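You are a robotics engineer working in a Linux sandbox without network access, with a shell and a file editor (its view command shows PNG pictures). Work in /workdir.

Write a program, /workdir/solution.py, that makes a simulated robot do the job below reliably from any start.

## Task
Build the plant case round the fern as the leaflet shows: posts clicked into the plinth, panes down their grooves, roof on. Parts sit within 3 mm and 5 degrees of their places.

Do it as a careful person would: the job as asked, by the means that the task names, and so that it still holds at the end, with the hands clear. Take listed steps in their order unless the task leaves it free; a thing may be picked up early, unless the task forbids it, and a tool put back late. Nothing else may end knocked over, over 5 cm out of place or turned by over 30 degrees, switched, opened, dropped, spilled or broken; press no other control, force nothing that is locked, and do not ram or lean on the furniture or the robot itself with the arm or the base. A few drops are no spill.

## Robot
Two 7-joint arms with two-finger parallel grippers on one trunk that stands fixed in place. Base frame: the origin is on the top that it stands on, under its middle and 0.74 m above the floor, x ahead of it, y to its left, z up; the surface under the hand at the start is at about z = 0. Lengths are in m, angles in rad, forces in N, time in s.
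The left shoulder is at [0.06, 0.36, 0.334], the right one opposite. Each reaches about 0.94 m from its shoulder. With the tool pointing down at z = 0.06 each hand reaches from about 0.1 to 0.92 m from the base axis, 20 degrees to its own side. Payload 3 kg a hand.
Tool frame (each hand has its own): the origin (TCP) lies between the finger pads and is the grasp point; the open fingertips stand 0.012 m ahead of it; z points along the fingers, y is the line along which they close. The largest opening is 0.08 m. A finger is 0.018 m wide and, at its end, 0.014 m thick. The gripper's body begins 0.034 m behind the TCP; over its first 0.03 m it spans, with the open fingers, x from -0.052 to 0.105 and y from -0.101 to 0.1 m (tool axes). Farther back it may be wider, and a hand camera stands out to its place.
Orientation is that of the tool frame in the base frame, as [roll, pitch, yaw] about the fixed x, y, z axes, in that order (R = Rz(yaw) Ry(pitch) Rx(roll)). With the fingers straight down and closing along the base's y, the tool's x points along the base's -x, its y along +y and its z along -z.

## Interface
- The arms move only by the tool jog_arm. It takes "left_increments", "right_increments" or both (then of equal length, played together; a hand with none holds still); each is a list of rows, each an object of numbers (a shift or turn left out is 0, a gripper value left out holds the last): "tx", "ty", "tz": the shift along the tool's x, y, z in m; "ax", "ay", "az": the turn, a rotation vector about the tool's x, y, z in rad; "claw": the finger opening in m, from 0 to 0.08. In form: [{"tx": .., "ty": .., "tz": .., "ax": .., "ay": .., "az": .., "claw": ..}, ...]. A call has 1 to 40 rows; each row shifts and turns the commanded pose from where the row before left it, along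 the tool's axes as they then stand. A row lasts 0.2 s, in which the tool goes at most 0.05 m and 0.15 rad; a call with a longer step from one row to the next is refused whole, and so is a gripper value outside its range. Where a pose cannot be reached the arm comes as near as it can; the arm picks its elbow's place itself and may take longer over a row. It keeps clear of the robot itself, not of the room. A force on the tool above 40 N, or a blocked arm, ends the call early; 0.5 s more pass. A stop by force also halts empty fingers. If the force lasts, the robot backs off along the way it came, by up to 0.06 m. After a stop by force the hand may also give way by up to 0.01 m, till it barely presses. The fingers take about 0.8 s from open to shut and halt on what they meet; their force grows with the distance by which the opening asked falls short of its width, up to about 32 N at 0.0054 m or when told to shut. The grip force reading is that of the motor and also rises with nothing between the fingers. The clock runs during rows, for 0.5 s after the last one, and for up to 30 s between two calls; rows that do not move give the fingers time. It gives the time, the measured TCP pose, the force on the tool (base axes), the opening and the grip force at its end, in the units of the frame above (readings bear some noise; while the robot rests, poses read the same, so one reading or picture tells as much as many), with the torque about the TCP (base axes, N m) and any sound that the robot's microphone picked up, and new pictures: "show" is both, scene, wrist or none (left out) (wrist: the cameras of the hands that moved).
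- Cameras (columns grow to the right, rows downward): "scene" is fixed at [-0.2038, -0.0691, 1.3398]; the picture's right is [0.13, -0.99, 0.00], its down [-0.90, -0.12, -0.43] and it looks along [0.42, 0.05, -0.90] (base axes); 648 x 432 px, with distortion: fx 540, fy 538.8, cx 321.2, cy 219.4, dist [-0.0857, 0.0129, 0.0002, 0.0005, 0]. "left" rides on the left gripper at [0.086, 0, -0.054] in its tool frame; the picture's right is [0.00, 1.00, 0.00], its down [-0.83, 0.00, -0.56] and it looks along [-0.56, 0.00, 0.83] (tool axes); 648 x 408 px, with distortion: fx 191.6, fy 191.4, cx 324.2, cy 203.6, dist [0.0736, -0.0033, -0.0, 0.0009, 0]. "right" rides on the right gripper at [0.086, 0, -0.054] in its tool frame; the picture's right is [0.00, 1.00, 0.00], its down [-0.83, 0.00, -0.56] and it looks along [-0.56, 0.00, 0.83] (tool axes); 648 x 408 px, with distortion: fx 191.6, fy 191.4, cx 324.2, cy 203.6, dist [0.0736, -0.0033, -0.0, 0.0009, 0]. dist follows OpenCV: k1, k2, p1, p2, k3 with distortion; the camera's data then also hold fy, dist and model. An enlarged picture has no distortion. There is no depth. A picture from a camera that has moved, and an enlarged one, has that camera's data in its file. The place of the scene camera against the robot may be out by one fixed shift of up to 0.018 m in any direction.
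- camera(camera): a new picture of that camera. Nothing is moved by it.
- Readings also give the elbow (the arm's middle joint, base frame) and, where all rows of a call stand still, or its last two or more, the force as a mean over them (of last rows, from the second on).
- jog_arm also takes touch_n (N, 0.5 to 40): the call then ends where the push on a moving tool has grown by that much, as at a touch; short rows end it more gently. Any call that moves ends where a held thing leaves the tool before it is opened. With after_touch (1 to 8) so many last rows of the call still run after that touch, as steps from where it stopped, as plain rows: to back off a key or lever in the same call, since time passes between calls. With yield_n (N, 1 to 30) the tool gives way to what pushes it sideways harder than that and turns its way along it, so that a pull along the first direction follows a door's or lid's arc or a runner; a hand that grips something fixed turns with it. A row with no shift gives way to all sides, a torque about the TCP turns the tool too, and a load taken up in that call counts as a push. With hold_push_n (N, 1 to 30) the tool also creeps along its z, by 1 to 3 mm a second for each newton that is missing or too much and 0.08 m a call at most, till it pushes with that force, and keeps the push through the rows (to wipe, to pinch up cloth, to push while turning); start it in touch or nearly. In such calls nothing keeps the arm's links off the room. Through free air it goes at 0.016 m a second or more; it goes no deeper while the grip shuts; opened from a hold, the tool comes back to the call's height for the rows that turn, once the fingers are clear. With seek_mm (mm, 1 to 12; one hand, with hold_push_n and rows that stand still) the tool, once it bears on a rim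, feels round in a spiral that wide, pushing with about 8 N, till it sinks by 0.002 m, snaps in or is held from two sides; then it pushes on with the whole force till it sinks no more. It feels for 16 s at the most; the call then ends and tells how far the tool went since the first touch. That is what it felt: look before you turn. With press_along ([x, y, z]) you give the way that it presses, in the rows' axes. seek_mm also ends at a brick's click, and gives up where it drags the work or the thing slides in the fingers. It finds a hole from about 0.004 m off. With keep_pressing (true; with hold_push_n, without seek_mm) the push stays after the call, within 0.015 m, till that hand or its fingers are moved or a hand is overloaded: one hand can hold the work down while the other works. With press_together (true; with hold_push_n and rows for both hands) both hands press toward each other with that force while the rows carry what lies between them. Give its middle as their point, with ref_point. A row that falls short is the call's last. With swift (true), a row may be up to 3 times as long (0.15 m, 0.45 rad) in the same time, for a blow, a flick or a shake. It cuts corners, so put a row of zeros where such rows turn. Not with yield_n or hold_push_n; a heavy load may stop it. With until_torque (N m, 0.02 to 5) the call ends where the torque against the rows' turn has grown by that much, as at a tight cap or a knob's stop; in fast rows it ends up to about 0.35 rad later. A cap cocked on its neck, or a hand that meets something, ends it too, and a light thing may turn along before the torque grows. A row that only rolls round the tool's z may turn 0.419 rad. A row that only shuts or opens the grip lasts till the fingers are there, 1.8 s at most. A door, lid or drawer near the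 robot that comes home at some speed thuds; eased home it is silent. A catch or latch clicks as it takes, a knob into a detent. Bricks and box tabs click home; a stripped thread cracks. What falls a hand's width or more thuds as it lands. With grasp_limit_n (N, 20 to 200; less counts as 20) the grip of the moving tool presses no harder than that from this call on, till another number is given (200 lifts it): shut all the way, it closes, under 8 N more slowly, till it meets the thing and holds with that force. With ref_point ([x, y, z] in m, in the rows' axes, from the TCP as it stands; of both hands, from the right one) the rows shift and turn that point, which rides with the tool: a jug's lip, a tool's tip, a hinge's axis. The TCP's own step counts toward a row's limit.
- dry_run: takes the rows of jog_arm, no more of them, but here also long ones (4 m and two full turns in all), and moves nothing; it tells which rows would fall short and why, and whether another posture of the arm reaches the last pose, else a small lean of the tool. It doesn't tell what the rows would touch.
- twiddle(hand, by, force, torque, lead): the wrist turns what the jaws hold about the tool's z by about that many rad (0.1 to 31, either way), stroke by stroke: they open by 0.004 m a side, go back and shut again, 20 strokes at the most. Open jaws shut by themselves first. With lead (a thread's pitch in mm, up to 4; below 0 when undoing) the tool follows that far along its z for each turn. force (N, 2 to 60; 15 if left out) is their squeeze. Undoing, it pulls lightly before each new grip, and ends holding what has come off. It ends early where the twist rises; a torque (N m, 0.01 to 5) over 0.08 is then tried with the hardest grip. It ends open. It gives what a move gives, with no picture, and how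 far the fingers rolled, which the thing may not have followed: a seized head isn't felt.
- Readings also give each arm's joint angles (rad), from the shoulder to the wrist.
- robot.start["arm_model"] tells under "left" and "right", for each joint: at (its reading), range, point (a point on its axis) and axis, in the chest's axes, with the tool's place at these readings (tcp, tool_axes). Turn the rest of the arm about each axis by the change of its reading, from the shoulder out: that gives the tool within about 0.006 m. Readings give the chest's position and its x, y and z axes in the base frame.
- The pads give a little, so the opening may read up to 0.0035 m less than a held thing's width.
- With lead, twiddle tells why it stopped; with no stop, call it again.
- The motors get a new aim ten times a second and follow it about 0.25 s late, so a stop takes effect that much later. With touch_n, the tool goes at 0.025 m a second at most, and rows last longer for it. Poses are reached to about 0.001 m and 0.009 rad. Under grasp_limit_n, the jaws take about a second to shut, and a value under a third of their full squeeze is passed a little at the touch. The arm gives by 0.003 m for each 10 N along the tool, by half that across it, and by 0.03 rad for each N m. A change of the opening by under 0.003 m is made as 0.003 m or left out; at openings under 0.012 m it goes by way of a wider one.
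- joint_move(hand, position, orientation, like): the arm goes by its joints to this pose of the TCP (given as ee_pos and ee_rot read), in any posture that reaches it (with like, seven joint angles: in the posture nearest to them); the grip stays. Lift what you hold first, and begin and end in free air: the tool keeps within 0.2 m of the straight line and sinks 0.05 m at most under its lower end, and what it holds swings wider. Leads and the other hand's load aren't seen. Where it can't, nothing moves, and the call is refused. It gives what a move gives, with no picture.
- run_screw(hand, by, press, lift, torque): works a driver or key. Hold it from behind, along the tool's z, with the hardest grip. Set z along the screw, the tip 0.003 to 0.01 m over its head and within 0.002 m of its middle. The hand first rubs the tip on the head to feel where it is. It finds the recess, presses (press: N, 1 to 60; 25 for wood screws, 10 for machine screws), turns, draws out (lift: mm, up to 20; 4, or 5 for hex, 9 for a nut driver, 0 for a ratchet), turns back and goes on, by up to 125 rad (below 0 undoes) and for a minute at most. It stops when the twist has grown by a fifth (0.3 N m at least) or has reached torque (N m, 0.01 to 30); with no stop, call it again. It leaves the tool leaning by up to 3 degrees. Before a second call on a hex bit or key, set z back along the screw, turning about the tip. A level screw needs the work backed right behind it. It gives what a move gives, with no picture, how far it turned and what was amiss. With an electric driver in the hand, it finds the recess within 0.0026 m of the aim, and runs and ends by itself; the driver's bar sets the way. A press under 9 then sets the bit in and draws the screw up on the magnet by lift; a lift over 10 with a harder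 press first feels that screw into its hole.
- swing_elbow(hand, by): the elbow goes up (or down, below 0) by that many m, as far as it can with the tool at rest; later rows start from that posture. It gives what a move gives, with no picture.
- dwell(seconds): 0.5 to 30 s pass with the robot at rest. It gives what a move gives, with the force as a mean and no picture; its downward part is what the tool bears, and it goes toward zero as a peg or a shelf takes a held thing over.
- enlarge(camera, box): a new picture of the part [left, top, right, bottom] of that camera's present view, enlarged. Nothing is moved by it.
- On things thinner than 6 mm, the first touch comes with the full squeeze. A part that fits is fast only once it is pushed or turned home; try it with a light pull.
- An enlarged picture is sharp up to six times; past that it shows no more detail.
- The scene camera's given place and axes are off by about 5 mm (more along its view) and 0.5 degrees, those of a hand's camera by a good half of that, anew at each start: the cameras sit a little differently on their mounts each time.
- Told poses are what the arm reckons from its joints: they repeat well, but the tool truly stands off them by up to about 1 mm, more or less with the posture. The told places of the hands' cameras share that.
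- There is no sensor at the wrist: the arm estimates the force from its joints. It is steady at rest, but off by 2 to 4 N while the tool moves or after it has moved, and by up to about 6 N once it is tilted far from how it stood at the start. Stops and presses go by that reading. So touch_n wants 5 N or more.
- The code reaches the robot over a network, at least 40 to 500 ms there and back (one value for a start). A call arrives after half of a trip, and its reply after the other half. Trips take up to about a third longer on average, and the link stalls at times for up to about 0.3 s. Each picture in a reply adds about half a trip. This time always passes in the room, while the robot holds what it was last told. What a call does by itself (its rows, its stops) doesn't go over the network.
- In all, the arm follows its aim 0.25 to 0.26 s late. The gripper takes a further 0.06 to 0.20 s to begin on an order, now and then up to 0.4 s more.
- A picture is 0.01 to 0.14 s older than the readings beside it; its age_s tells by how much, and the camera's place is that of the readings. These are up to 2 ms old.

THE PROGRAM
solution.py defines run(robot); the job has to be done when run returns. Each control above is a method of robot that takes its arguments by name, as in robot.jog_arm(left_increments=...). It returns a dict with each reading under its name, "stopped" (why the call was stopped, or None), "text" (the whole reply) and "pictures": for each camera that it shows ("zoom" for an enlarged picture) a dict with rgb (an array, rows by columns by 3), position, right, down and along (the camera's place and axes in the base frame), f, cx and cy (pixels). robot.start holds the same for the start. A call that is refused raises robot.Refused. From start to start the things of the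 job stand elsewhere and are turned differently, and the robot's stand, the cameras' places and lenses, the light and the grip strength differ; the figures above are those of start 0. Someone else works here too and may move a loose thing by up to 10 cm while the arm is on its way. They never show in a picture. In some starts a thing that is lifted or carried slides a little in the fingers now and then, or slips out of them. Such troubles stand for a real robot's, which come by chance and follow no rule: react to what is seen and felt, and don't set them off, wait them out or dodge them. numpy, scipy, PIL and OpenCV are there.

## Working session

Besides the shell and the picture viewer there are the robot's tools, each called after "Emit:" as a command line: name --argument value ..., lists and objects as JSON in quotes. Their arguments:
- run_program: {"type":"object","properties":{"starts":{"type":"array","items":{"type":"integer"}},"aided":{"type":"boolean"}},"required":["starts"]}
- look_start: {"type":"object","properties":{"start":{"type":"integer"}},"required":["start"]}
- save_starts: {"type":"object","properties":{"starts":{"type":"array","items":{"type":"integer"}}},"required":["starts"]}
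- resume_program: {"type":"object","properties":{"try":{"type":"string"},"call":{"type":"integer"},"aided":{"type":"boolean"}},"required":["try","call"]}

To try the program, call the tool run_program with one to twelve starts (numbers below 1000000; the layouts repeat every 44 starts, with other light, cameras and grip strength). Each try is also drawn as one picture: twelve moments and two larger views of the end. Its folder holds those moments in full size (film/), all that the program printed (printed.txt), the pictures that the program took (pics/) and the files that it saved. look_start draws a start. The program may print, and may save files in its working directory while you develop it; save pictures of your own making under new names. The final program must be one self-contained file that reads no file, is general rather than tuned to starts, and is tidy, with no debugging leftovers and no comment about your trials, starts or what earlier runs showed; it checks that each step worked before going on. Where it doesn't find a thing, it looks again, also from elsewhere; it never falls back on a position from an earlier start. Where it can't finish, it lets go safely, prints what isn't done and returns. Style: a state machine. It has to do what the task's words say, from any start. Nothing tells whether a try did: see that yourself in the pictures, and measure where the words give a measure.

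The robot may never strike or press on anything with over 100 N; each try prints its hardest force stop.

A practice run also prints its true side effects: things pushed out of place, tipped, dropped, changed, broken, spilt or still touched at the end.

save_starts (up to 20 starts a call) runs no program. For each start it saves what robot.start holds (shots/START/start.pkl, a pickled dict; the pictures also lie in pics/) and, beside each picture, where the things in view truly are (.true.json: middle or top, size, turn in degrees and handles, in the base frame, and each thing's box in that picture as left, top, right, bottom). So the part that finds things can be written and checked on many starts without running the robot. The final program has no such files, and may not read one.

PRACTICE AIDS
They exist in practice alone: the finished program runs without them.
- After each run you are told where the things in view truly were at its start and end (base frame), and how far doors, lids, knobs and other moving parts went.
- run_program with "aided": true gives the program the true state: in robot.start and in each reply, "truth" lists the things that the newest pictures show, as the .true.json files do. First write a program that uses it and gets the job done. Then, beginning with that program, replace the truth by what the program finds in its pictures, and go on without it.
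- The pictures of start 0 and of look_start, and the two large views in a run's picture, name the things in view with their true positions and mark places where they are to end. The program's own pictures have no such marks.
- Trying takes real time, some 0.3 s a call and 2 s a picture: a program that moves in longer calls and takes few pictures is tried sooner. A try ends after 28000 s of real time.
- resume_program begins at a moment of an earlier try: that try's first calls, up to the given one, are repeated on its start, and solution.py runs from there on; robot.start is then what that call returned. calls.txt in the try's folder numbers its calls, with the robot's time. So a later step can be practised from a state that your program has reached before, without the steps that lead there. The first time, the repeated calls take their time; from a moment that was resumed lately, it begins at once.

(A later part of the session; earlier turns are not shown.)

```bash
cd /workdir && cat dev/m2_vision.py dev/m2b_find.py
```

```text
# ---------------------------------------------------------------- shapes

class Shape:
    """What a thing looks like: straight edges, round sides, and the convex solids that hide what is behind them."""

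    def __init__(self):
        self.edges, self.rounds, self.solids = np.zeros((0, 2, 3)), [], []

    def line(self, points):
        points = np.array(points, float)
        self.edges = np.vstack([self.edges, np.stack([points[:-1], points[1:]], 1)])

    def square(self, x, y, half_x, half_y, z):
        self.line([(x + a * half_x, y + b * half_y, z) for a, b in CORNERS + CORNERS[:1]])

    def circle(self, radius, z):
        angle = np.linspace(0, 2 * np.pi, 37)
        self.line(np.c_[radius * np.cos(angle), radius * np.sin(angle), np.full(37, z)])

    def box(self, x, y, half_x, half_y, bottom, top, edges=True):
        self.solids.append((np.vstack([np.eye(3), -np.eye(3)]),
                            np.array([x + half_x, y + half_y, top, half_x - x, half_y - y, -bottom])))
        if edges:
            self.square(x, y, half_x, half_y, bottom)
            self.square(x, y, half_x, half_y, top)
            for a, b in CORNERS:
                self.line([(x + a * half_x, y + b * half_y, z) for z in (bottom, top)])

    def drum(self, bottom, low_radius, top, high_radius, edges=True):
        angle = np.arange(16) * np.pi / 8
        slope = (high_radius - low_radius) / (top - bottom)
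        self.solids.append((np.vstack([np.c_[np.cos(angle), np.sin(angle), np.full(16, -slope)], EZ, -EZ]),
                            np.r_[np.full(16, 0.98 * low_radius - slope * bottom), top, -bottom]))
        if edges:
            self.circle(low_radius, bottom)
            self.circle(high_radius, top)
            self.rod(EZ * bottom, EZ * top, low_radius, high_radius)

    def rod(self, a, b, radius_a, radius_b):
        self.rounds.append((np.array(a), np.array(b), radius_a, radius_b))

    def add(self, other, pose, edges=True):
        """Takes in another shape at a pose; without its edges it only hides."""
        for normals, offsets in other.solids:
            normals = normals @ pose[:3, :3].T
            self.solids.append((normals, offsets + normals @ pose[:3, 3]))
        if edges:
            self.edges = np.vstack([self.edges, carry(pose, other.edges)])

    def outline(self, eye):
        """All edges, with the outlines that the round sides have from there."""
        edges = [self.edges]
        for a, b, radius_a, radius_b in self.rounds:
            axis = unit(b - a)
            height = (eye - a) @ axis
            out = eye - a - height * axis
            cosine = (radius_a + (radius_b - radius_a) * height / np.linalg.norm(b - a)) / np.linalg.norm(out)
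            for side in (-1, 1) if abs(cosine) < 0.95 else ():
                radial = cosine * unit(out) + side * np.sqrt(1 - cosine ** 2) * np.cross(axis, unit(out))
                edges.append([[a + radius_a * radial, b + radius_b * radial]])
        return np.vstack(edges)

    def hides(self, eye, points):
        hidden = np.zeros(len(points), bool)
        for normals, offsets in self.solids:
            room, rate = offsets - 0.0003 - points @ normals.T, (eye - points) @ normals.T + 1e-12
            cut = room / rate
            hidden |= np.where(rate < 0, cut, 0).max(1) < np.where(rate > 0, cut, 1).min(1)
        return hidden


CORNERS = [(1, 1), (-1, 1), (-1, -1), (1, -1)]
PLINTH_HALF, PLINTH_TOP, RING_TOP = (0.0966, 0.0766), 0.022, 0.0296
SOCKET = np.array([0.08, 0.06])
POST_HEIGHT, PEG_HEIGHT, PANE_HEIGHT = 0.150, 0.015, 0.131
ROOF_HALF = (0.0937, 0.0737)


def plinth_shape():
    shape = Shape()
    shape.box(0, 0, *PLINTH_HALF, 0, PLINTH_TOP - 0.0002)
    for corner in CORNERS:
        shape.square(*SOCKET * corner, 0.0062, 0.0062, PLINTH_TOP)
    for radius in (0.0254, 0.0292):
        shape.circle(radius, RING_TOP)
    return shape


def fern_shape():
    shape = Shape()
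    shape.drum(0, 0.0238, 0.0367, 0.0261, edges=False)
    shape.circle(0.0238, 0)
    shape.rod(EZ * 0, EZ * 0.0367, 0.0238, 0.0261)
    shape.drum(0.0367, 0.0274, 0.0502, 0.0275)
    shape.circle(0.0244, 0.0502)
    shape.drum(0.058, 0.018, 0.098, 0.018, edges=False)
    return shape


def post_shape():
    """Four bars round a core, on a peg; their bevels make them look a little short and thin."""
    shape = Shape()
    shape.box(0, 0, 0.0055, 0.0055, 0, PEG_HEIGHT)
    shape.box(0, 0, 0.0045, 0.0045, PEG_HEIGHT, 0.149, edges=False)
    for a, b in CORNERS:
        shape.box(0.00585 * a, 0.00585 * b, 0.00295, 0.00295, 0.0153, 0.149)
    for quarter in range(4):
        shape.line(carry(upright((0, 0, 0.149), quarter * 90 * DEG), [(0.0045, -0.0025, 0), (0.0045, 0.0025, 0)]))
    return shape


def pane_shape(half):
    shape = Shape()
    shape.box(0, 0, half - 0.006, 0.004, PANE_HEIGHT - 0.012, PANE_HEIGHT)
    for side in (-1, 1):
        shape.box(side * (half - 0.005), 0, 0.005, 0.002, 0, PANE_HEIGHT)
    return shape


def roof_shape():
    shape = Shape()
    shape.box(0, 0, *ROOF_HALF, 0, 0.011)
    for a, b in CORNERS:
        shape.rod((0.0857 * a, 0.0657 * b, 0.0121), (0.028 * a, 0, 0.0485), 0.002, 0.002)
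    for side in (-1, 1):
        shape.line([(x, 0.0039 * side, 0.049) for x in (-0.026, 0.026)])
    shape.drum(0.056, 0.011, 0.076, 0.011, edges=False)
    return shape


def gripper_shape(opening):
    shape = Shape()
    shape.box(0, 0, 0.023, 0.11, -0.15, -0.031, edges=False)
    for side in (-1, 1):
        shape.box(0, side * (opening / 2 + 0.007), 0.0115, 0.0085, -0.04, 0.0135, edges=False)
        shape.box(0, side * (opening / 2 + 0.014), 0.013, 0.012, -0.04, -0.006, edges=False)
        shape.box(0, side * (opening / 2 + 0.017), 0.013, 0.015, -0.04, -0.018, edges=False)
    return shape


class Body:
    """A shape at a pose: in the base frame, or in the tool's if it is held. Doubt: of the shift, then of the turn."""

    def __init__(self, shape, pose, doubt=None, held=False):
        self.shape, self.pose, self.doubt, self.held = shape, pose, doubt, held
        self.support = self.seen = 0.0


# ---------------------------------------------------------------- pictures

def nudge(change, pivot=np.zeros(3)):
    """The small motion (shift, turn) about a pivot, as a pose."""
    rotation = turn(change[3:])
    return frame(change[:3] + pivot - rotation @ pivot, rotation)


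def motion_rates(levers):
    """How points at these levers move with a small shift and turn: (points, 3, 6)."""
    return np.concatenate([np.tile(np.eye(3), (len(levers), 1, 1)),
                           np.cross(np.eye(3), levers[:, None]).transpose(0, 2, 1)], 2)


def pick_pixels(image, pixels):
    pixels = np.asarray(pixels, np.float32)
    return cv2.remap(image, pixels[..., 0], pixels[..., 1], cv2.INTER_LINEAR)


class View:
    """A picture of a hand's camera, with the tool's pose and opening at that time."""

    def __init__(self, picture, arm):
        self.rgb, self.arm = picture["rgb"].astype(np.float32), arm
        self.tool, self.gripper = arm.pose, gripper_shape(arm.opening)
        axes = np.array([picture["right"], picture["down"], picture["along"]]).T
        self.told = frame(picture["position"], turn(turn_of(axes)))
        self.focal = np.array([picture["f"], picture.get("fy") or picture["f"]])
        self.centre = np.array([picture["cx"], picture["cy"]]) - 0.5
        self.lens = np.zeros(5) if picture.get("dist") is None else np.array(picture["dist"])
        self.size = np.array(self.rgb.shape[1::-1])
        smooth = cv2.GaussianBlur(self.rgb, (0, 0), 0.9)
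        slope = cv2.Scharr(smooth, -1, 1, 0) / 32 + 1j * cv2.Scharr(smooth, -1, 0, 1) / 32
        double = (slope ** 2).mean(2)
        self.grain = 0.8 + 2.5 * np.sqrt(np.median(np.abs(double)))
        self.contrast = np.dstack([double.real, double.imag]).astype(np.float32)
        self.edginess = self.contrast / (np.abs(double) + (1.5 * self.grain) ** 2)[..., None].astype(np.float32)

    @property
    def camera(self):
        return self.told @ self.arm.mount

    def pixels(self, points):
        """Where points, given in the camera's frame, show in the picture."""
        x, y = np.moveaxis(points[..., :2] / np.maximum(points[..., 2:], 1e-3), -1, 0)
        k1, k2, p1, p2, k3 = self.lens
        square = np.minimum(x * x + y * y, 6)
        gain = 1 + square * (k1 + square * (k2 + square * k3))
        return np.stack([x * gain + 2 * p1 * x * y + p2 * (square + 2 * x * x),
                         y * gain + 2 * p2 * x * y + p1 * (square + 2 * y * y)], -1) * self.focal + self.centre

    def covers(self, pixels, margin=4):
        return ((pixels > margin) & (pixels < self.size - 1 - margin)).all(-1)


# ---------------------------------------------------------------- fitting shapes to pictures

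MOUNT_UNKNOWN = np.array([0.003] * 3 + [0.006] * 3)
MOUNT_KNOWN = np.array([0.0002] * 3 + [0.001] * 3)
STANCE_DOUBT = np.array([0.0005] * 3 + [0.001] * 3)


class Trace:
    """The visible edge points of one body in one view, and how they move with the unknowns of a fit."""

    def __init__(self, fit, view, body):
        self.view, self.body = view, body
        camera, pose = fit.camera(view), fit.placed(view, body)
        local = inverse(camera) @ pose
        edges = body.shape.outline(inverse(local)[:3, 3])
        ends = carry(local, edges)
        length = np.linalg.norm(np.diff(view.pixels(ends), axis=1)[:, 0], axis=1)
        counts = np.clip(length / 5, 1, 150).astype(int)
        edge = np.repeat(np.arange(len(edges)), counts)
        share = (np.arange(len(edge)) - np.repeat(np.cumsum(counts) - counts, counts) + 0.5) / counts[edge]
        points = ends[edge, 0] + share[:, None] * (ends[edge, 1] - ends[edge, 0])
        keep = view.covers(view.pixels(points)) & (points[:, 2] > 0.02)
        for shape, place in [(view.gripper, view.tool)] + [(b.shape, fit.placed(view, b)) for b in fit.bodies + fit.others]:
            back = inverse(place) @ camera
            keep[keep] = ~shape.hides(back[:3, 3], carry(back, points[keep]))
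        points, edge = points[keep], edge[keep]
        self.pixels = view.pixels(points)
        lens = np.stack([view.pixels(points + 1e-5 * axis) - self.pixels for axis in np.eye(3)], 2) / 1e-5
        along = (lens @ unit(ends[edge, 1] - ends[edge, 0])[..., None])[..., 0]
        self.normals = unit(along[:, ::-1] * [1, -1] + 1e-9)
        self.double = np.c_[self.normals[:, 0] ** 2 - self.normals[:, 1] ** 2, 2 * self.normals.prod(1)]
        self.scale = np.linalg.norm((self.normals[:, None] @ lens)[:, 0], axis=1)
        self.sigma = np.hypot(0.4, 0.00022 * self.scale)
        shown = np.bincount(edge, minlength=len(edges))[edge]
        self.weight = np.minimum(length / counts, 5)[edge] / 30 / np.sqrt(np.maximum(1, shown / 6))
        self.rates = np.zeros((len(points), 2, fit.state.size))
        self.rates[..., :6] = -lens @ motion_rates(points)
        parent = view.tool if body.held else np.eye(4)
        moved = [(fit.slot[body], parent, fit.pivot(body))]
        for slot, axes, pivot in moved + ([] if body.held else [(fit.slot[view], parent, view.tool[:3, 3])]):
            to_camera = inverse(camera) @ axes
            levers = carry(inverse(to_camera), points) - pivot
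            self.rates[..., 6 * slot:6 * slot + 6] = lens @ to_camera[:3, :3] @ motion_rates(levers)

    def scores(self, changes, blur):
        """How well the edges lie on the picture's after each of the changes."""
        some = slice(None, None, 1 + len(self.pixels) // 250)
        image = cv2.GaussianBlur(self.view.edginess, (0, 0), float(np.clip(blur * np.median(self.scale), 0.5, 12)))
        pixels = self.pixels[some] + np.moveaxis(self.rates[some] @ changes.T, 2, 0)
        return (pick_pixels(image, pixels) * self.double[some]).sum(2) @ self.weight[some] * some.step

    def match(self, change, reach):
        """For each point: the way along its normal to the nearest edge in the picture, and how sure that is."""
        steps = np.linspace(-1, 1, 25)[None] * (reach * self.sigma[:, None] + 0.8)
        start = self.pixels + self.rates @ change
        spots = start[:, None] + steps[..., None] * self.normals[:, None]
        power = (pick_pixels(self.view.contrast, spots) * self.double[:, None]).sum(2)
        strength = np.sqrt(np.maximum(power, 0))
        before, middle, after = strength[:, :-2], strength[:, 1:-1], strength[:, 2:]
        sure = middle ** 2 / (middle ** 2 + (1.5 * self.view.grain) ** 2) * ((middle > before) & (middle >= after))
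        best = np.argmax(sure * np.sqrt(middle) * np.exp(-2.5 * np.linspace(-1, 1, 25)[1:-1] ** 2), 1)
        rows = np.arange(len(best))
        a, b, c = before[rows, best], middle[rows, best], after[rows, best]
        fine = np.clip(0.5 * (a - c) / np.minimum(a - 2 * b + c, -1e-6), -0.5, 0.5) * (steps[:, 1] - steps[:, 0])
        return steps[rows, best + 1] + fine + ((start - self.pixels) * self.normals).sum(1), sure[rows, best]


class Fit:
    """Lays bodies onto the edges in views of one hand. The camera's mount and the arm's true stance give a little."""

    def __init__(self, views, bodies, others=(), mount_doubt=MOUNT_KNOWN):
        self.views, self.bodies, self.others = views, list(bodies), list(others)
        self.slot, doubts = {}, [mount_doubt]
        for k, view in enumerate(views):
            if k == 0 or gap(view.tool, views[k - 1].tool)[0] > 0.03:
                doubts.append(STANCE_DOUBT)
            self.slot[view] = len(doubts) - 1
        for body in self.bodies:
            self.slot[body] = len(doubts)
            doubts.append(np.maximum(body.doubt, 1e-6))
        self.doubt = np.concatenate(doubts)
        self.state = np.zeros(len(self.doubt))
        self.random = np.random.default_rng(0)

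    def part(self, key):
        return self.state.reshape(-1, 6)[self.slot[key]] if key in self.slot else np.zeros(6)

    @property
    def mount_change(self):
        return nudge(self.state[:6])

    def camera(self, view):
        return view.camera @ self.mount_change

    def pivot(self, body):
        middle = np.zeros(3) if body.held else carry(body.pose, body.shape.edges.mean((0, 1)))
        return middle + self.part(body)[:3]

    def own(self, body):
        return nudge(self.part(body), self.pivot(body) - self.part(body)[:3]) @ body.pose

    def placed(self, view, body):
        """The body's pose in the base frame, as the arm reckons it in this view."""
        return (view.tool if body.held else nudge(self.part(view), view.tool[:3, 3])) @ self.own(body)

    def traces(self):
        traces = [Trace(self, view, body) for view in self.views for body in self.bodies]
        return [trace for trace in traces if len(trace.pixels) > 3]

    def search(self, traces):
        """The change of the unknowns, within their doubts, that lays these traces best onto edges."""
        spread = np.median(np.concatenate([np.linalg.norm(t.rates * self.doubt, axis=(1, 2)) / t.scale for t in traces]))
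        best = np.zeros((1, len(self.doubt)))
        for width, keep in ((1.2, 24), (0.3, 8), (0.1, 1)):
            draws = self.random.normal(size=(2400 // len(best), len(best), len(self.doubt))) * width
            draws[0] = 0
            draws = (best + draws).reshape(-1, len(self.doubt))
            score = sum(trace.scores(draws * self.doubt, spread * width / 7) for trace in traces)
            best = draws[np.argsort(-score * np.exp(-0.002 * (draws ** 2).sum(1)))[:keep]]
        return best[0] * self.doubt

    def solve(self, traces, matches, change):
        """Robust least squares for the change of the unknowns."""
        rates = np.vstack([(t.normals[:, None] @ t.rates)[:, 0] / t.sigma[:, None] for t in traces]) * self.doubt
        wanted = np.concatenate([way / t.sigma for t, (way, _) in zip(traces, matches)])
        weight = np.concatenate([t.weight * sure for t, (_, sure) in zip(traces, matches)])
        miss = np.zeros(len(wanted)) if change is None else wanted
        for _ in range(6):
            weighted = rates.T * (weight / (1 + miss ** 2 / 2))
            normal = weighted @ rates + np.eye(len(self.doubt))
            step = np.linalg.solve(normal, weighted @ wanted - self.state / self.doubt)
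            miss = wanted - rates @ step
        self.state += step * self.doubt

    def run(self):
        """Moves the bodies to where the last view shows them, and notes how much of their edges was found."""
        traces = self.traces()
        if traces:
            groups = {}
            for trace in traces:
                groups.setdefault((trace.body, self.slot[trace.view]), []).append(trace)
            changes = {key: self.search(group) for key, group in groups.items()}
            self.solve(traces, [t.match(changes[t.body, self.slot[t.view]], 4) for t in traces], None)
        still = np.zeros(len(self.state))
        for reach in (5, 3.5, 3):
            traces = self.traces()
            if traces:
                self.solve(traces, [trace.match(still, reach) for trace in traces], still)
        traces = self.traces()
        poses = [self.own(body) if body.held else self.placed(self.views[-1], body) for body in self.bodies]
        for body, pose in zip(self.bodies, poses):
            found = body.seen = 0.0
            for trace in traces:
                if trace.body is body:
                    way, sure = trace.match(still, 3)
                    found += trace.weight @ (sure * np.exp(-(way / trace.sigma) ** 2 / 4))
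                    body.seen += trace.weight.sum()
            body.pose, body.support = pose, found / max(body.seen, 1.0)
        self.last = traces
        return self


# ---------------------------------------------------------------- finding things by their colours

GREEN, CLAY, LEAF, BRASS, WARM, DARK, PAPER, WEIGHT = range(8)
CELL = 0.003
CARVE = 0.1             # green counts by its harmonic mean, so one view that misses it carves it away
BENCH = np.array([[-0.12, -0.72], [0.78, 0.75]])


def ramp(value, low, high):
    return np.clip((value - low) / (high - low), 0, 1)


def colour_layers(view):
    """How much each pixel looks like each material, times what the pixel counts for."""
    level = np.log(cv2.GaussianBlur(view.rgb, (0, 0), 0.7) + 10)
    level -= np.median(level[::4, ::4].reshape(-1, 3), 0)
    red, blue, light = level[..., 0] - level[..., 1], level[..., 2] - level[..., 1], level[..., 1]
    grid = np.mgrid[2:view.size[0]:4, 2:view.size[1]:4].T
    rays = cv2.undistortPoints(((grid - view.centre) / view.focal).reshape(-1, 1, 2), np.eye(3), view.lens)[:, 0]
    camera = inverse(view.tool) @ view.camera
    free = ~view.gripper.hides(camera[:3, 3], carry(camera, np.c_[rays, np.ones(len(rays))]))
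    weight = cv2.resize(cv2.erode(free.reshape(grid.shape[:2]).astype(np.float32), None), tuple(view.size))
    layers = [ramp(-red - 0.65 * blue - 0.14 * np.minimum(light, 0), 0.07, 0.17) * ramp(blue, -0.45, -0.3),
              ramp(red, 0.22, 0.34) * ramp(blue, -0.6, -0.4),
              ramp(-red, 0.1, 0.25) * ramp(-blue, 0.2, 0.35),
              ramp(-blue, 0.3, 0.55) * ramp(red, -0.05, 0.05),
              ramp(red - blue, -0.08, 0.25),
              ramp(-light, 0.3, 1.0),
              ramp(light - cv2.GaussianBlur(light, (0, 0), 25), 0.0, 0.2) * ramp(red - blue, 0.25, 0.15),
              np.ones_like(red)]
    layers = np.dstack(layers).astype(np.float32)
    layers[..., GREEN] = 1 / (layers[..., GREEN] + CARVE)
    return layers * weight[..., None]


class Survey:
    """Several wide views, projected onto level sheets above the bench, on which things are sought by their marks."""

    def __init__(self, views):
        self.views, self.layers, self.sheets = views, [colour_layers(view) for view in views], {}
        self.grid = np.moveaxis(np.mgrid[BENCH[0, 0]:BENCH[1, 0]:CELL, BENCH[0, 1]:BENCH[1, 1]:CELL], 0, 2)

    def sheet(self, level):
        if level not in self.sheets:
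            points = np.dstack([self.grid, np.full(self.grid.shape[:2], level * 0.005)]).astype(np.float32)
            total = 0
            for view, layers in zip(self.views, self.layers):
                local = carry(inverse(view.camera).astype(np.float32), points)
                pixels = view.pixels(local)
                nearness = (0.3 / np.linalg.norm(local, axis=2, keepdims=True)) ** 2
                total = total + np.dstack([pick_pixels(half, pixels) for half in np.dsplit(layers, 2)]) * nearness
            sheet = np.moveaxis(total / (total[..., WEIGHT:] + 0.03), 2, 0).astype(np.float32, order="C")
            sheet[GREEN] = 1 / (sheet[GREEN] + (1 - sheet[WEIGHT]) * 2) - CARVE
            self.sheets[level] = sheet
        return self.sheets[level]

    def find(self, marks, rests, count=1, apart=0.03, taken=()):
        """The best (score, pose) pairs for marks (x, y, z, material, weight) among the rests, anywhere on the bench."""
        border = 45
        rows, columns = np.array(self.grid.shape[:2]) - 2 * border
        best, which = np.full((rows, columns), -np.inf, np.float32), np.zeros((rows, columns), int)
        for k, rest in enumerate(rests):
            score = np.zeros((rows, columns), np.float32)
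            for (x, y, z), (material, weight) in zip(carry(rest, marks[:, :3]), marks[:, 3:]):
                i, j = border + round(x / CELL), border + round(y / CELL)
                sheet = self.sheet(round(z / 0.005))[int(material)]
                score += np.float32(weight) * sheet[i:i + rows, j:j + columns]
            which[score > best] = k
            best = np.maximum(best, score)
        places = np.dstack([self.grid[border:-border, border:-border], np.zeros((rows, columns))])
        if len(taken):
            best[block_distance(places + 0.001 * UP, taken) <= 0] = -np.inf
        found = []
        for _ in range(count):
            at = np.unravel_index(np.argmax(best), best.shape)
            found.append((best[at] / np.maximum(marks[:, 4], 0).sum(), shifted(rests[which[at]], places[at])))
            best[np.linalg.norm(places - places[at], axis=2) < apart] = -np.inf
        return found


def spots(material, weight, points):
    """Marks at these points that share one weight."""
    return np.array([(*point, material, weight / len(points)) for point in points])


def round_about(radius, z, count=8, x=0.0, y=0.0):
    return [(x + radius * np.cos(a), y + radius * np.sin(a), z) for a in np.arange(count) * 2 * np.pi / count]


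def turned(rest, period, step):
    return [upright((0, 0, 0), yaw * DEG) @ rest for yaw in np.arange(0, period, step)]


PLINTH_MARKS = np.vstack([
    spots(WARM, 1, round_about(0.0273, 0.029, 12)),
    spots(WARM, -1, round_about(0.04, PLINTH_TOP) + [(0.06 * a, 0.045 * b, PLINTH_TOP) for a, b in CORNERS]),
    spots(DARK, 1, [(*SOCKET * corner, PLINTH_TOP) for corner in CORNERS]),
    spots(DARK, -1, [(*(SOCKET - back) * corner, PLINTH_TOP) for corner in CORNERS for back in 0.016 * np.eye(2)])])
FERN_MARKS = np.vstack([
    spots(CLAY, 2, [point for z in (0.008, 0.022, 0.036) for point in round_about(0.016, z, 6)]),
    spots(CLAY, -1.5, round_about(0.04, 0.025) + [(0, 0, -0.02), (0, 0, 0.075)]),
    spots(LEAF, 1, [(0, 0, z) for z in (0.07, 0.08, 0.09)])])
POST_MARKS = np.vstack([
    spots(GREEN, 1, [(0, 0, z) for z in (0.03, 0.06, 0.09, 0.12)]),
    spots(GREEN, 1, round_about(0.006, 0.148, 4)),
    spots(GREEN, -1.5, round_about(0.021, 0.148) + round_about(0.021, 0.1, 4) + [(0, 0, 0.175)])])
ROOF_MARKS = np.vstack([
    spots(GREEN, 2, [(x, 0.067 * b, 0.011) for x in np.linspace(-0.085, 0.085, 5) for b in (-1, 1)]
          + [(0.087 * a, y, 0.011) for y in (-0.035, 0, 0.035) for a in (-1, 1)]),
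    spots(GREEN, -2, [(x, y * b, 0.011) for x in (-0.05, 0, 0.05) for y in (0.045, 0.084) for b in (-1, 1)]
          + [(x * a, y, 0.011) for y in (-0.03, 0.03) for x in (0.062, 0.104) for a in (-1, 1)]),
    spots(BRASS, 1, round_about(0.004, 0.066, 4))])
LEAFLET_HALF, LEAFLET_SLOPE, LEAFLET_TOP = 0.21, 0.51, 0.265
LEAFLET_MARKS = np.vstack([
    spots(PAPER, 1, [(0.004, y, 0.008) for y in np.linspace(-0.13, 0.13, 9)]),
    spots(PAPER, -1, [(-0.012, y, 0.0) for y in np.linspace(-0.13, 0.13, 9)])])


def pane_marks(half):
    rail = np.linspace(-half + 0.01, half - 0.01, 7)
    return np.vstack([
        spots(GREEN, 1, [(x, 0, 0.127) for x in rail]),
        spots(GREEN, 1, [(side * (half - 0.005), 0, z) for side in (-1, 1) for z in (0.04, 0.07, 0.1)]),
        spots(GREEN, -0.7, [(x, y, 0.131) for x in rail[1::2] for y in (-0.013, 0.013)]),
        spots(GREEN, -0.7, [(side * (half + 0.008), 0, z) for side in (-1, 1) for z in (0.1, 0.127)]),
        spots(GREEN, -0.3, [(x, 0, 0.07) for x in rail[2:5]])])
```

```bash
cd /workdir && cat dev/m3_parts.py dev/m4_job.py
```

```text
# ---------------------------------------------------------------- the parts

@dataclass(eq=False)
class Grip:
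    pose: np.ndarray    # of the tool, in the part's frame
    width: float        # of what the fingers hold
    cost: float = 0.0
    squeeze: float = 200


@dataclass(eq=False)
class Kind:
    """A kind of part. Its frame has the origin under its middle and z along its height."""
    name: str
    shape: Shape
    size: tuple         # half length, half width, height
    period: int         # degrees about z after which it is the same again
    marks: np.ndarray
    rests: list         # the ways in which it may stand or lie
    least_score: float
    grips: list
    opening: float      # of the fingers round it
    seats: list         # in the plinth's frame
    depth: float        # how far it sinks into a seat
    spare_grips: list = ()      # grips with which it can only be laid aside
    asides: list = ()           # where it is then laid, in the plinth's frame

    @property
    def corners(self):
        x, y, z = self.size
        return np.array(list(product((-x, x), (-y, y), (0, z))))

    @property
    def balls(self):
        """Middles of balls of BALL radius that fill it."""
        x, y, z = self.size
        spans = [np.linspace(-half, half, 1 + int(np.ceil(half / 0.014))) for half in np.maximum(np.array([x, y, z / 2]) - 0.01, 0)]
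        return np.array(list(product(*spans))) + UP * z / 2


BALL = 0.016
LYING = turn(EY * 90 * DEG)
FERN = Kind(
    "fern", fern_shape(), (0.0275, 0.0275, 0.101), 15, FERN_MARKS,
    rests=[frame(UP * 0.004)] + turned(frame(UP * 0.028, LYING), 360, 15), least_score=0.5,
    grips=[Grip(hand_down(UP * 0.042, 0, 65 * DEG), 0.0542), Grip(hand_down(UP * 0.042, 0, 61 * DEG), 0.0542, 1.5),
           Grip(hand_down(UP * 0.076), 0.049, 12, squeeze=20)],       # from above, and gently, only where the pot is hemmed in
    opening=0.074, seats=[frame(UP * PLINTH_TOP)], depth=0.0076,
    spare_grips=[Grip(hand_down(UP * 0.042, 0, tilt * DEG) @ upright((0, 0, 0), roll), 0.0542)
                 for tilt in (90, 110, 128) for roll in (0, np.pi)],
    asides=[upright((0.062 * a, -0.048 * b, PLINTH_TOP + 0.0275), b * 90 * DEG) @ frame(rotation=LYING) for a, b in CORNERS])
POST = Kind(
    "post", post_shape(), (0.009, 0.009, POST_HEIGHT), 90, POST_MARKS, rests=[frame(UP * 0.012)], least_score=0.5,
    grips=[Grip(hand_down(UP * 0.135, 0, tilt * DEG), 0.018, cost) for tilt, cost in ((25, 0.0), (45, 0.5), (0, 0.5))],
    opening=0.04, seats=[frame([*SOCKET * corner, PLINTH_TOP - PEG_HEIGHT]) for corner in CORNERS], depth=PEG_HEIGHT)
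LONG_PANE, SHORT_PANE = (Kind(
    name, pane_shape(half), (half, 0.004, PANE_HEIGHT), 180, pane_marks(half),
    rests=turned(frame(UP * BOARD), 180, 5), least_score=score, grips=[Grip(hand_down(UP * 0.123), 0.008)], opening=0.03,
    seats=[upright((side * x, side * y, PLINTH_TOP), yaw) for side in (1, -1)], depth=POST_HEIGHT - PEG_HEIGHT)
    for name, half, score, x, y, yaw in (("long pane", 0.0745, 0.62, 0, SOCKET[1], 0), ("short pane", 0.0545, 0.5, SOCKET[0], 0, 90 * DEG)))
ROOF = Kind(
    "roof", roof_shape(), (*ROOF_HALF, 0.076), 180, ROOF_MARKS, rests=turned(frame(UP * BOARD), 180, 4), least_score=0.55,
    grips=[Grip(hand_down(UP * 0.066, 90 * DEG), 0.022)],       # the camera then sees past its long side
    opening=0.05, seats=[frame(UP * POST_HEIGHT)], depth=0.007)
KINDS = [FERN, POST, LONG_PANE, SHORT_PANE, ROOF]       # in the leaflet's order


def room_taken(kind, pose, margin=0.0):
    """The upright block round a part."""
    level = upright(pose[:3, 3] * [1, 1, 0], np.arctan2(*pose[1::-1, np.argmin(np.abs(pose[2, ::2])) * 2]))
    corners = carry(inverse(level) @ pose, kind.corners)
    low, high = corners.min(0), corners.max(0)
    return block(level @ frame((low + high) / 2), (high - low)[:2] / 2, high[2], radius=margin)


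def doubt(across, up, lean, spin):
    return np.array([across, across, up, lean * DEG, lean * DEG, spin * DEG])


def nearest_turn(kind, pose, like):
    """Of the poses in which the part looks as it does at this one, the one that is nearest to another."""
    twist = yaw_of(inverse(pose) @ like)
    return pose @ upright((0, 0, 0), twist if kind is FERN else twist - wrap(twist, kind.period * DEG))


def standoff(kind, tool):
    """From where the hand comes to a grip, and where it goes from it."""
    return tool @ frame(-EZ * 0.06) if kind is FERN else shifted(tool, UP * 0.07)


@dataclass
class Way:
    """How the hand gets to a part at a pose, and away with it; or back the other way."""
    cost: float
    index: int = 0              # which of the poses it serves
    pose: np.ndarray = None     # of the part, turned as the grip needs it
    posture: np.ndarray = None  # where the way begins


def best_way(arm, kind, grip, poses, blocks, placing, extra=None, **how):
    """The cheapest way for an arm to take a part from one of the poses, or to put it there."""
    options = [(k, pose @ upright((0, 0, 0), yaw * DEG)) for k, pose in enumerate(poses) for yaw in range(0, 360, kind.period)]
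    options = [(k, pose) for k, pose in options if (pose @ grip)[2, 2] < 0.1 and abs((pose @ grip)[2, 1]) < 0.55]
    if not options:
        return Way(np.inf)
    rise = UP * (kind.depth + 0.03 if placing else 0.05)
    ways = [[shifted(pose @ grip, rise), pose @ grip, standoff(kind, pose @ grip)] for _, pose in options]
    costs, postures = arm.postures([way[::-1] for way in ways] if placing else ways, blocks, kind.opening, NO_LOAD, **how)
    costs += [10 * abs(way[1][2, 1]) + (extra[k] if extra else 0) for way, (k, _) in zip(ways, options)]
    best = np.argmin(costs)
    return Way(costs[best], *options[best], postures[best])


class Part(Body):
    def __init__(self, kind, pose):
        super().__init__(kind.shape, pose)
        self.kind, self.seat = kind, None


# ---------------------------------------------------------------- the job

STATIONS = [((0.34, 0.33, 0.34), 22), ((0.46, 0.25, 0.36), 38), ((0.33, 0.06, 0.34), 15)]     # left hand: place, tilt
UNKNOWN = [block(frame([0.36, 0, 0]), (0.2, 0.55), 0.24)]
HOVER = 0.006           # a part is lined up this far over its seat's mouth
HELD_DOUBT = np.array([0.002, 0.0005, 0.002, 1 * DEG, 3 * DEG, 1 * DEG])
MOST_TROUBLES = 4


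def leaflet_blocks(x, y, half):
    """Steps that cover the leaflet, which leans back from its foot at x."""
    return [block(frame([x + 0.1 + LEAFLET_SLOPE * low, y, 0]), (0.11, half), low + 0.045) for low in np.arange(0, 0.26, 0.045)]


class Job:
    """The state machine: each state is a method that returns the next one."""

    def __init__(self, robot):
        self.robot, self.reply = robot, robot.start
        self.arms = [Arm(self, hand) for hand in ("left", "right")]
        self.eyes = {arm: View(robot.start["pictures"][arm.hand], arm) for arm in self.arms}
        self.room = leaflet_blocks(0.49, 0, 0.3)
        self.plinth = None
        self.loose, self.built, self.calibrated = [], [], []
        self.arm = self.part = self.grip = None
        self.seating = True
        self.troubles = self.misses = 0
        self.heard = []
        self.random = np.random.default_rng(0)

    def run(self):
        state = self.begin
        while state:
            try:
                state = state()
            except (Trouble, self.robot.Refused) as trouble:
                print("%s: %s" % (state.__name__, trouble))
                self.troubles += 1
                state = self.recover if self.troubles < MOST_TROUBLES else self.give_up

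    # ------------------------------------------------------------ helpers

    def call(self, name, **arguments):
        reply = getattr(self.robot, name)(**arguments)
        self.reply = {**self.reply, **reply}
        if reply.get("heard"):
            self.heard.append(reply["heard"])
        return reply

    def other(self, arm):
        return self.arms[arm is self.arms[0]]

    def open_seats(self, kind):
        return [seat for seat in kind.seats if not any(part.seat is seat for part in self.built)]

    def obstacles(self, without=None):
        if self.plinth is None:
            return self.room + UNKNOWN
        blocks = self.room + [block(self.plinth.pose, PLINTH_HALF, PLINTH_TOP)]
        blocks += [room_taken(part.kind, self.plinth.pose @ part.seat) for part in self.built]
        for part in self.loose:
            if part is not without:
                blocks.append(room_taken(part.kind, part.pose))
                if part.kind in (POST, LONG_PANE, SHORT_PANE):
                    blocks.append(blocks[-1][:5] + [0.018, 0.0, 0.037])      # its rack
        return blocks

    def go(self, arm, posture, blocks):
        """One arm works at a time; the other waits high up."""
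        idle = self.other(arm)
        if np.abs(idle.posture - PARKED).max() > 0.15:
            idle.travel(PARKED, blocks)
        arm.travel(posture, blocks)

    def look(self, arm, points=None):
        """A new picture from the hand's camera, enlarged to show the points."""
        if points is not None:
            eye = self.eyes[arm]
            pixels = eye.pixels(carry(inverse(arm.pose @ inverse(eye.tool) @ eye.camera), points))
            low, high = np.clip(pixels.min(0), 0, eye.size), np.clip(pixels.max(0), 0, eye.size)
            share = max(1 / 6, ((high - low + 16) / eye.size).max())
            if share < 0.85:
                corner = np.clip((low + high - share * eye.size) / 2, 0, (1 - share) * eye.size)
                box = np.r_[corner, corner + share * eye.size].astype(int).tolist()
                return View(self.call("enlarge", camera=arm.hand, box=box)["pictures"]["zoom"], arm)
        return View(self.call("camera", camera=arm.hand)["pictures"][arm.hand], arm)

    def case(self, spread):
        """The plinth with what is built on it, as one body."""
        shape = plinth_shape()
        for part in self.built:
            shape.add(part.shape, part.seat, edges=part.kind is POST)
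        return Body(shape, self.plinth.pose, doubt(spread, 0.0005, 0.1, spread * 500))

    def case_corners(self):
        top = POST_HEIGHT if len(self.built) > 1 else PLINTH_TOP
        return carry(self.plinth.pose, [(*np.multiply(PLINTH_HALF, corner), z) for corner in CORNERS for z in (0, top)])

    def holds(self):
        return self.part is not None and self.part.held and abs(self.arm.opening - self.grip.width) < 0.004

    # ------------------------------------------------------------ looking round

    def begin(self):
        for arm in self.arms:
            arm.move(frame([0.43, arm.pose[1, 3], 0.38], arm.aim[:3, :3]), 0.04)
        return self.survey

    def survey(self):
        """Looks over the bench from several places, and finds the plinth and the parts that are still to go in."""
        views, blocks = [], self.room + UNKNOWN
        for arm in self.arms:
            if arm is self.arm and self.holds():
                continue
            for (x, y, z), tilt in STATIONS:
                place = [x, y if arm.hand == "left" else -y, z] + self.random.uniform(-1, 1, 3) * [0.03, 0.04, 0.01] * bool(self.troubles)
                ways = [[hand_down(place, yaw * DEG, tilt * DEG)] for yaw in (0, -20, 20)]
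                self.go(arm, arm.choose(ways, blocks, np.array([0, 1, 1]))[1], blocks)
                views.append(self.look(arm))
        survey = Survey(views)
        if self.plinth is None:
            self.find_room(survey)
        self.find_plinth(survey)
        if len(self.calibrated) < len(self.arms):
            self.find_parts(survey)
            for arm in self.arms[::-1]:
                if arm not in self.calibrated:
                    self.calibrate(arm)
            survey = Survey(views)
        self.find_parts(survey)
        return self.carry_over if self.holds() else self.approach

    def find_room(self, survey):
        nearby = [block(frame(), (0.44, 1), 1)] + [block(frame([0, y, 0]), (1, 0.4), 1) for y in (-0.6, 0.6)]
        score, pose = survey.find(LEAFLET_MARKS, [frame()], taken=nearby)[0]
        if score > 0.6:
            self.room = leaflet_blocks(*pose[:2, 3], LEAFLET_HALF + 0.08)
        roof = survey.find(ROOF.marks, ROOF.rests)[0][1]
        self.room.append(block(frame([0.65, max(0.55, roof[1, 3] + 0.23), 0]), (0.05, 0.07), 0.6, radius=0.085))    # the plant's corner

    def find_plinth(self, survey):
        if not self.built:
            score, pose = survey.find(PLINTH_MARKS, turned(frame(), 180, 3))[0]
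            if score < 0.5:
                raise Trouble("the plinth is not to be seen")
            self.plinth = Body(plinth_shape(), pose)

    def find_parts(self, survey):
        found, taken = [], [room_taken(part.kind, self.plinth.pose @ part.seat, 0.012) for part in self.built]
        for kind in (ROOF, LONG_PANE, SHORT_PANE, POST, FERN):
            count = len(self.open_seats(kind)) - (self.holds() and self.part.kind is kind)
            for score, pose in survey.find(kind.marks, kind.rests, count, taken=taken) if count else ():
                TRACE('found', kind.name, score, pose)
                if score > kind.least_score:
                    found.append(Part(kind, pose))
                    taken.append(room_taken(kind, pose, 0.012))
        self.loose = found

    def calibrate(self, arm):
        """Rolls the hand over the plinth: the three views tell how the camera truly sits on it."""
        above = self.plinth.pose[:3, 3] + UP * 0.15
        ways = [[hand_down(above, (middle + roll) * DEG) for roll in (110, 0, -110)] for middle in range(-60, 61, 30)]
        self.go(arm, arm.choose(ways, self.obstacles())[1], self.obstacles())
        views = [self.look(arm, self.case_corners())]
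        for _ in range(2):
            arm.move(arm.aim @ upright((0, 0, 0), -110 * DEG))
            views.append(self.look(arm, self.case_corners()))
        for spread in (0.005, 0.002):
            case = self.case(spread)
            arm.mount = arm.mount @ Fit(views, [case], mount_doubt=MOUNT_UNKNOWN * spread / 0.005).run().mount_change
            self.plinth.pose = case.pose
        TRACE('calibrated', arm.hand, case, arm.mount)
        if case.support < 0.3:
            arm.mount = np.eye(4)
            raise Trouble("the plinth is not where it was seen")
        self.calibrated.append(arm)

    # ------------------------------------------------------------ taking a part

    def plan(self, kind, parts, grips, targets):
        """The cheapest arm, part, grip and way with which one of the parts gets to one of the targets on the plinth."""
        targets = [self.plinth.pose @ target for target in targets]
        for tries in (16, 64):
            least, best = np.inf, None
            for grip, arm in product(grips, self.arms):
                cost = grip.cost + best_way(arm, kind, grip.pose, targets, self.obstacles(parts[0]), True, near=HOME, tries=tries).cost
                for part in parts:
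                    if cost < least:
                        way = best_way(arm, kind, grip.pose, [part.pose], self.obstacles(part), False, tries=tries)
                        if cost + way.cost < least:
                            least, best = cost + way.cost, (arm, part, grip, way)
            if best:
                TRACE('plan', kind.name, best[0].hand, least, best[2].pose)
                return best
        return None

    def approach(self):
        """Brings the hand up to the next part; one that is astray on the plinth comes first."""
        kind = next((kind for kind in KINDS if self.open_seats(kind)), None)
        if kind is None:
            return self.finish
        parts = [part for part in self.loose if part.kind is kind]
        parts = [part for part in parts if gap(part.pose, self.plinth.pose)[0] < 0.125] or parts
        if not parts:
            raise Trouble("no %s is to be seen" % kind.name)
        plan = self.plan(kind, parts, kind.grips, self.open_seats(kind))
        self.seating = plan is not None
        plan = plan or self.plan(kind, parts, kind.spare_grips, kind.asides)
        if plan is None:
            raise Trouble("no arm can take the %s" % kind.name)
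        self.arm, self.part, self.grip, way = plan
        self.part.pose = way.pose
        self.go(self.arm, way.posture, self.obstacles())
        self.arm.grip(kind.opening)
        return self.sight

    def sight(self):
        """Measures the part from close by, till the hand stands right before it."""
        arm, part = self.arm, self.part
        others = [other for other in self.loose if other is not part]
        for attempt in range(4):
            views = [self.look(arm, carry(part.pose, part.kind.corners * [1.2, 1.2, 1]))]
            self.measure(part, views, others, attempt == 0)
            TRACE('sight', part)
            if part.support < 0.25:
                raise Trouble("the %s is not where it was seen" % part.kind.name)
            goal = standoff(part.kind, part.pose @ self.grip.pose)
            distance, angle = gap(arm.pose, goal)
            if not arm.move(goal, touch_n=10):
                raise Trouble("the hand met something before the %s" % part.kind.name)
            if distance < 0.006 and angle < 6 * DEG:
                break
        return self.take

    def measure(self, part, views, others, rough):
        """Fits a loose part to the views."""
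        kind, first = part.kind, part.pose
        lying = lean_of(first) > 30 * DEG
        spin = 0 if kind is FERN and not lying else 6
        tries = []
        for twist in (0, -30, 30) if kind is POST and rough else (0,):
            body = Body(kind.shape, first @ upright((0, 0, 0), twist * DEG))
            for scale in (1, 0.4):
                up = 0.004 if kind in (FERN, ROOF) else 0.001
                body.doubt = scale * doubt(0.004, up, 8 if lying else 0.7, spin * (2 if kind is POST else 1))
                Fit(views, [body], others).run()
            tries.append(body)
        best = max(tries, key=lambda body: body.support)
        part.pose, part.support = nearest_turn(kind, best.pose, first), best.support

    def take(self):
        """Closes the fingers on the part and lifts it."""
        arm, part, kind = self.arm, self.part, self.part.kind
        if not arm.move(part.pose @ self.grip.pose, 0.01, touch_n=8):
            raise Trouble("the hand met something at the %s" % kind.name)
        if abs(arm.grip(0.0, self.grip.squeeze) - self.grip.width) > 0.003:
            raise Trouble("the fingers did not close on the %s" % kind.name)
        self.loose.remove(part)
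        part.pose, part.held, self.misses = inverse(self.grip.pose), True, 0
        arm.load = np.c_[carry(part.pose, kind.balls), np.full(len(kind.balls), BALL)]
        if not arm.lift(0.05, 0.0125) or not self.holds():
            raise Trouble("the %s did not come up" % kind.name)
        return self.carry_over

    def lay_aside(self):
        """Lays the part on the plinth in such a way that it can be taken anew with a better grip."""
        arm, part, kind = self.arm, self.part, self.part.kind
        poses = [self.plinth.pose @ aside for aside in kind.asides]
        retake = [min(best_way(other, kind, kind.grips[0].pose, [pose], self.obstacles(), False, near=HOME).cost
                      for other in self.arms) for pose in poses]
        way = best_way(arm, kind, inverse(part.pose), poses, self.obstacles(), True, retake, tries=48)
        if np.isinf(way.cost):
            raise Trouble("there is no place to lay the %s aside" % kind.name)
        self.go(arm, way.posture, self.obstacles())
        arm.lift(-kind.depth - 0.03 - 0.012, 0.004, touch_n=5)
        self.let_go()
        self.loose.append(part)
        return self.approach

    # ------------------------------------------------------------ seating a part

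    def carry_over(self):
        """Carries the part to above a seat; the far seats come first."""
        if not self.seating:
            return self.lay_aside
        arm, part, seats = self.arm, self.part, self.open_seats(self.part.kind)
        poses = [self.plinth.pose @ seat for seat in seats]
        nearness = [-3 * np.linalg.norm(pose[:2, 3] - arm.chain.points[0, :2]) for pose in poses]
        way = best_way(arm, part.kind, inverse(part.pose), poses, self.obstacles(), True, nearness, tries=48)
        if np.isinf(way.cost):
            raise Trouble("the %s cannot be brought to a seat" % part.kind.name)
        part.seat = seats[way.index]
        self.go(arm, way.posture, self.obstacles())
        return self.line_up

    def measure_both(self, spread):
        """Measures the case and the held part in the same pictures."""
        arm, part, kind = self.arm, self.part, self.part.kind
        if not self.holds():
            raise Trouble("the %s is no longer in the hand" % kind.name)
        views = [self.look(arm, np.vstack([self.case_corners(), carry(arm.pose @ part.pose, kind.corners)]))]
        if kind not in (FERN, ROOF):
            mouth = self.over_seat(kind.depth)
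            ends = carry(mouth, [(side * kind.size[0], 0, 0) for side in (-1, 1)])
            views.append(self.look(arm, ends[np.argmax(ends @ arm.pose[:3, 0])] + 0.015 * np.vstack([np.eye(3), -np.eye(3)])))
        for scale in (1, 0.4):
            case = self.case(spread * scale)
            part.doubt = HELD_DOUBT * scale * (0.3 if kind is FERN else 1)
            FIT(Fit(views, [case, part]).run())
            self.plinth.pose = case.pose
        TRACE('both', case, part)
        if case.support < 0.2:
            raise Trouble("the case is not where it was seen")

    def over_seat(self, height):
        """The pose of the held part at this height over its seat."""
        seat = shifted(self.plinth.pose @ self.part.seat, UP * height)
        return nearest_turn(self.part.kind, seat, self.arm.pose @ self.part.pose)

    def height(self):
        """How far the held part is from sitting home."""
        return (self.arm.pose @ self.part.pose - self.over_seat(0))[2, 3]

    def line_up(self):
        """Brings the part just over its seat's mouth, by sight."""
        arm, part = self.arm, self.part
        self.measure_both(0.003)
        for _ in range(3):
            arm.steer(part.pose, self.over_seat(part.kind.depth + HOVER))
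            self.measure_both(0.001)
            distance, angle = gap(arm.pose @ part.pose, self.over_seat(part.kind.depth + HOVER))
            if distance < 0.002 and angle < 1 * DEG:
                break
        aside = 0.001 * (self.misses // 2) * np.array([np.cos(2.4 * self.misses), np.sin(2.4 * self.misses), 0])
        arm.steer(part.pose, shifted(self.over_seat(part.kind.depth + HOVER), aside))
        return self.lower

    def lower(self):
        """Lets the part down into its seat by touch."""
        arm, kind = self.arm, self.part.kind
        self.heard.clear()
        arm.lift(-self.height() - 0.005, 0.004, touch_n=6)
        TRACE('lowered', self.height())
        if not self.holds():
            raise Trouble("the %s has left the hand" % kind.name)
        if self.height() < 0.0035:
            return self.click if kind is POST else self.release
        self.misses += 1
        arm.lift(kind.depth + 2 * HOVER - self.height())
        if self.misses > 7:
            raise Trouble("the %s does not go in" % kind.name)
        return self.line_up

    def click(self):
        """Presses the post till it snaps in."""
        for force in (18, 26, 32):
            self.arm.lift(-0.016, 0.002, touch_n=force)
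            if "snap" in " ".join(self.heard):
                return self.release
        raise Trouble("the post does not click")

    def let_go(self):
        arm, part = self.arm, self.part
        part.pose, part.held, arm.load = arm.pose @ part.pose, False, NO_LOAD
        arm.grip(part.kind.opening)
        arm.move(standoff(part.kind, arm.aim), 0.02)

    def release(self):
        self.let_go()
        return self.check

    def check(self):
        """Looks whether the part sits in its seat."""
        arm, part, kind = self.arm, self.part, self.part.kind
        views = [self.look(arm, np.vstack([self.case_corners(), carry(part.pose, kind.corners)])),
                 self.look(arm, carry(part.pose, kind.corners))]
        for scale in (1, 0.4):
            case = self.case(0.002 * scale)
            part.doubt = scale * doubt(0.002, 0.002, 1.5, 0 if kind is FERN else 1.5)
            FIT(Fit(views, [case, part]).run())
        seat = nearest_turn(kind, case.pose @ part.seat, part.pose)
        distance, angle = gap(part.pose, seat)
        TRACE('check', case, part, inverse(seat) @ part.pose)
        self.part = None
        if part.support < 0.2:
            raise Trouble("the %s is not to be seen in its seat" % kind.name)
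        if kind is POST or (distance < 0.003 and angle < 3 * DEG):
            self.built.append(part)
        else:
            print("the %s does not sit well and is taken again" % kind.name)
            self.troubles += 1
            self.loose.append(part)
        return self.approach

    # ------------------------------------------------------------ trouble and the end

    def recover(self):
        """Gets the hand clear, with the part if it still holds it."""
        if self.arm:
            if not self.holds():
                if self.part:
                    self.part.held = False
                self.arm.load = NO_LOAD
                self.arm.grip(max(self.arm.opening, self.part.kind.opening if self.part else 0))
                self.part = None
            self.arm.lift(min(0.1, max(0.0, 0.34 - self.arm.pose[2, 3])))
        return self.survey

    def give_up(self):
        print("not done:", ", ".join(kind.name for kind in KINDS for _ in self.open_seats(kind)))

    def finish(self):
        self.arm.travel(PARKED, self.obstacles())
        print("the case is built")


def run(robot):
    Job(robot).run()
```

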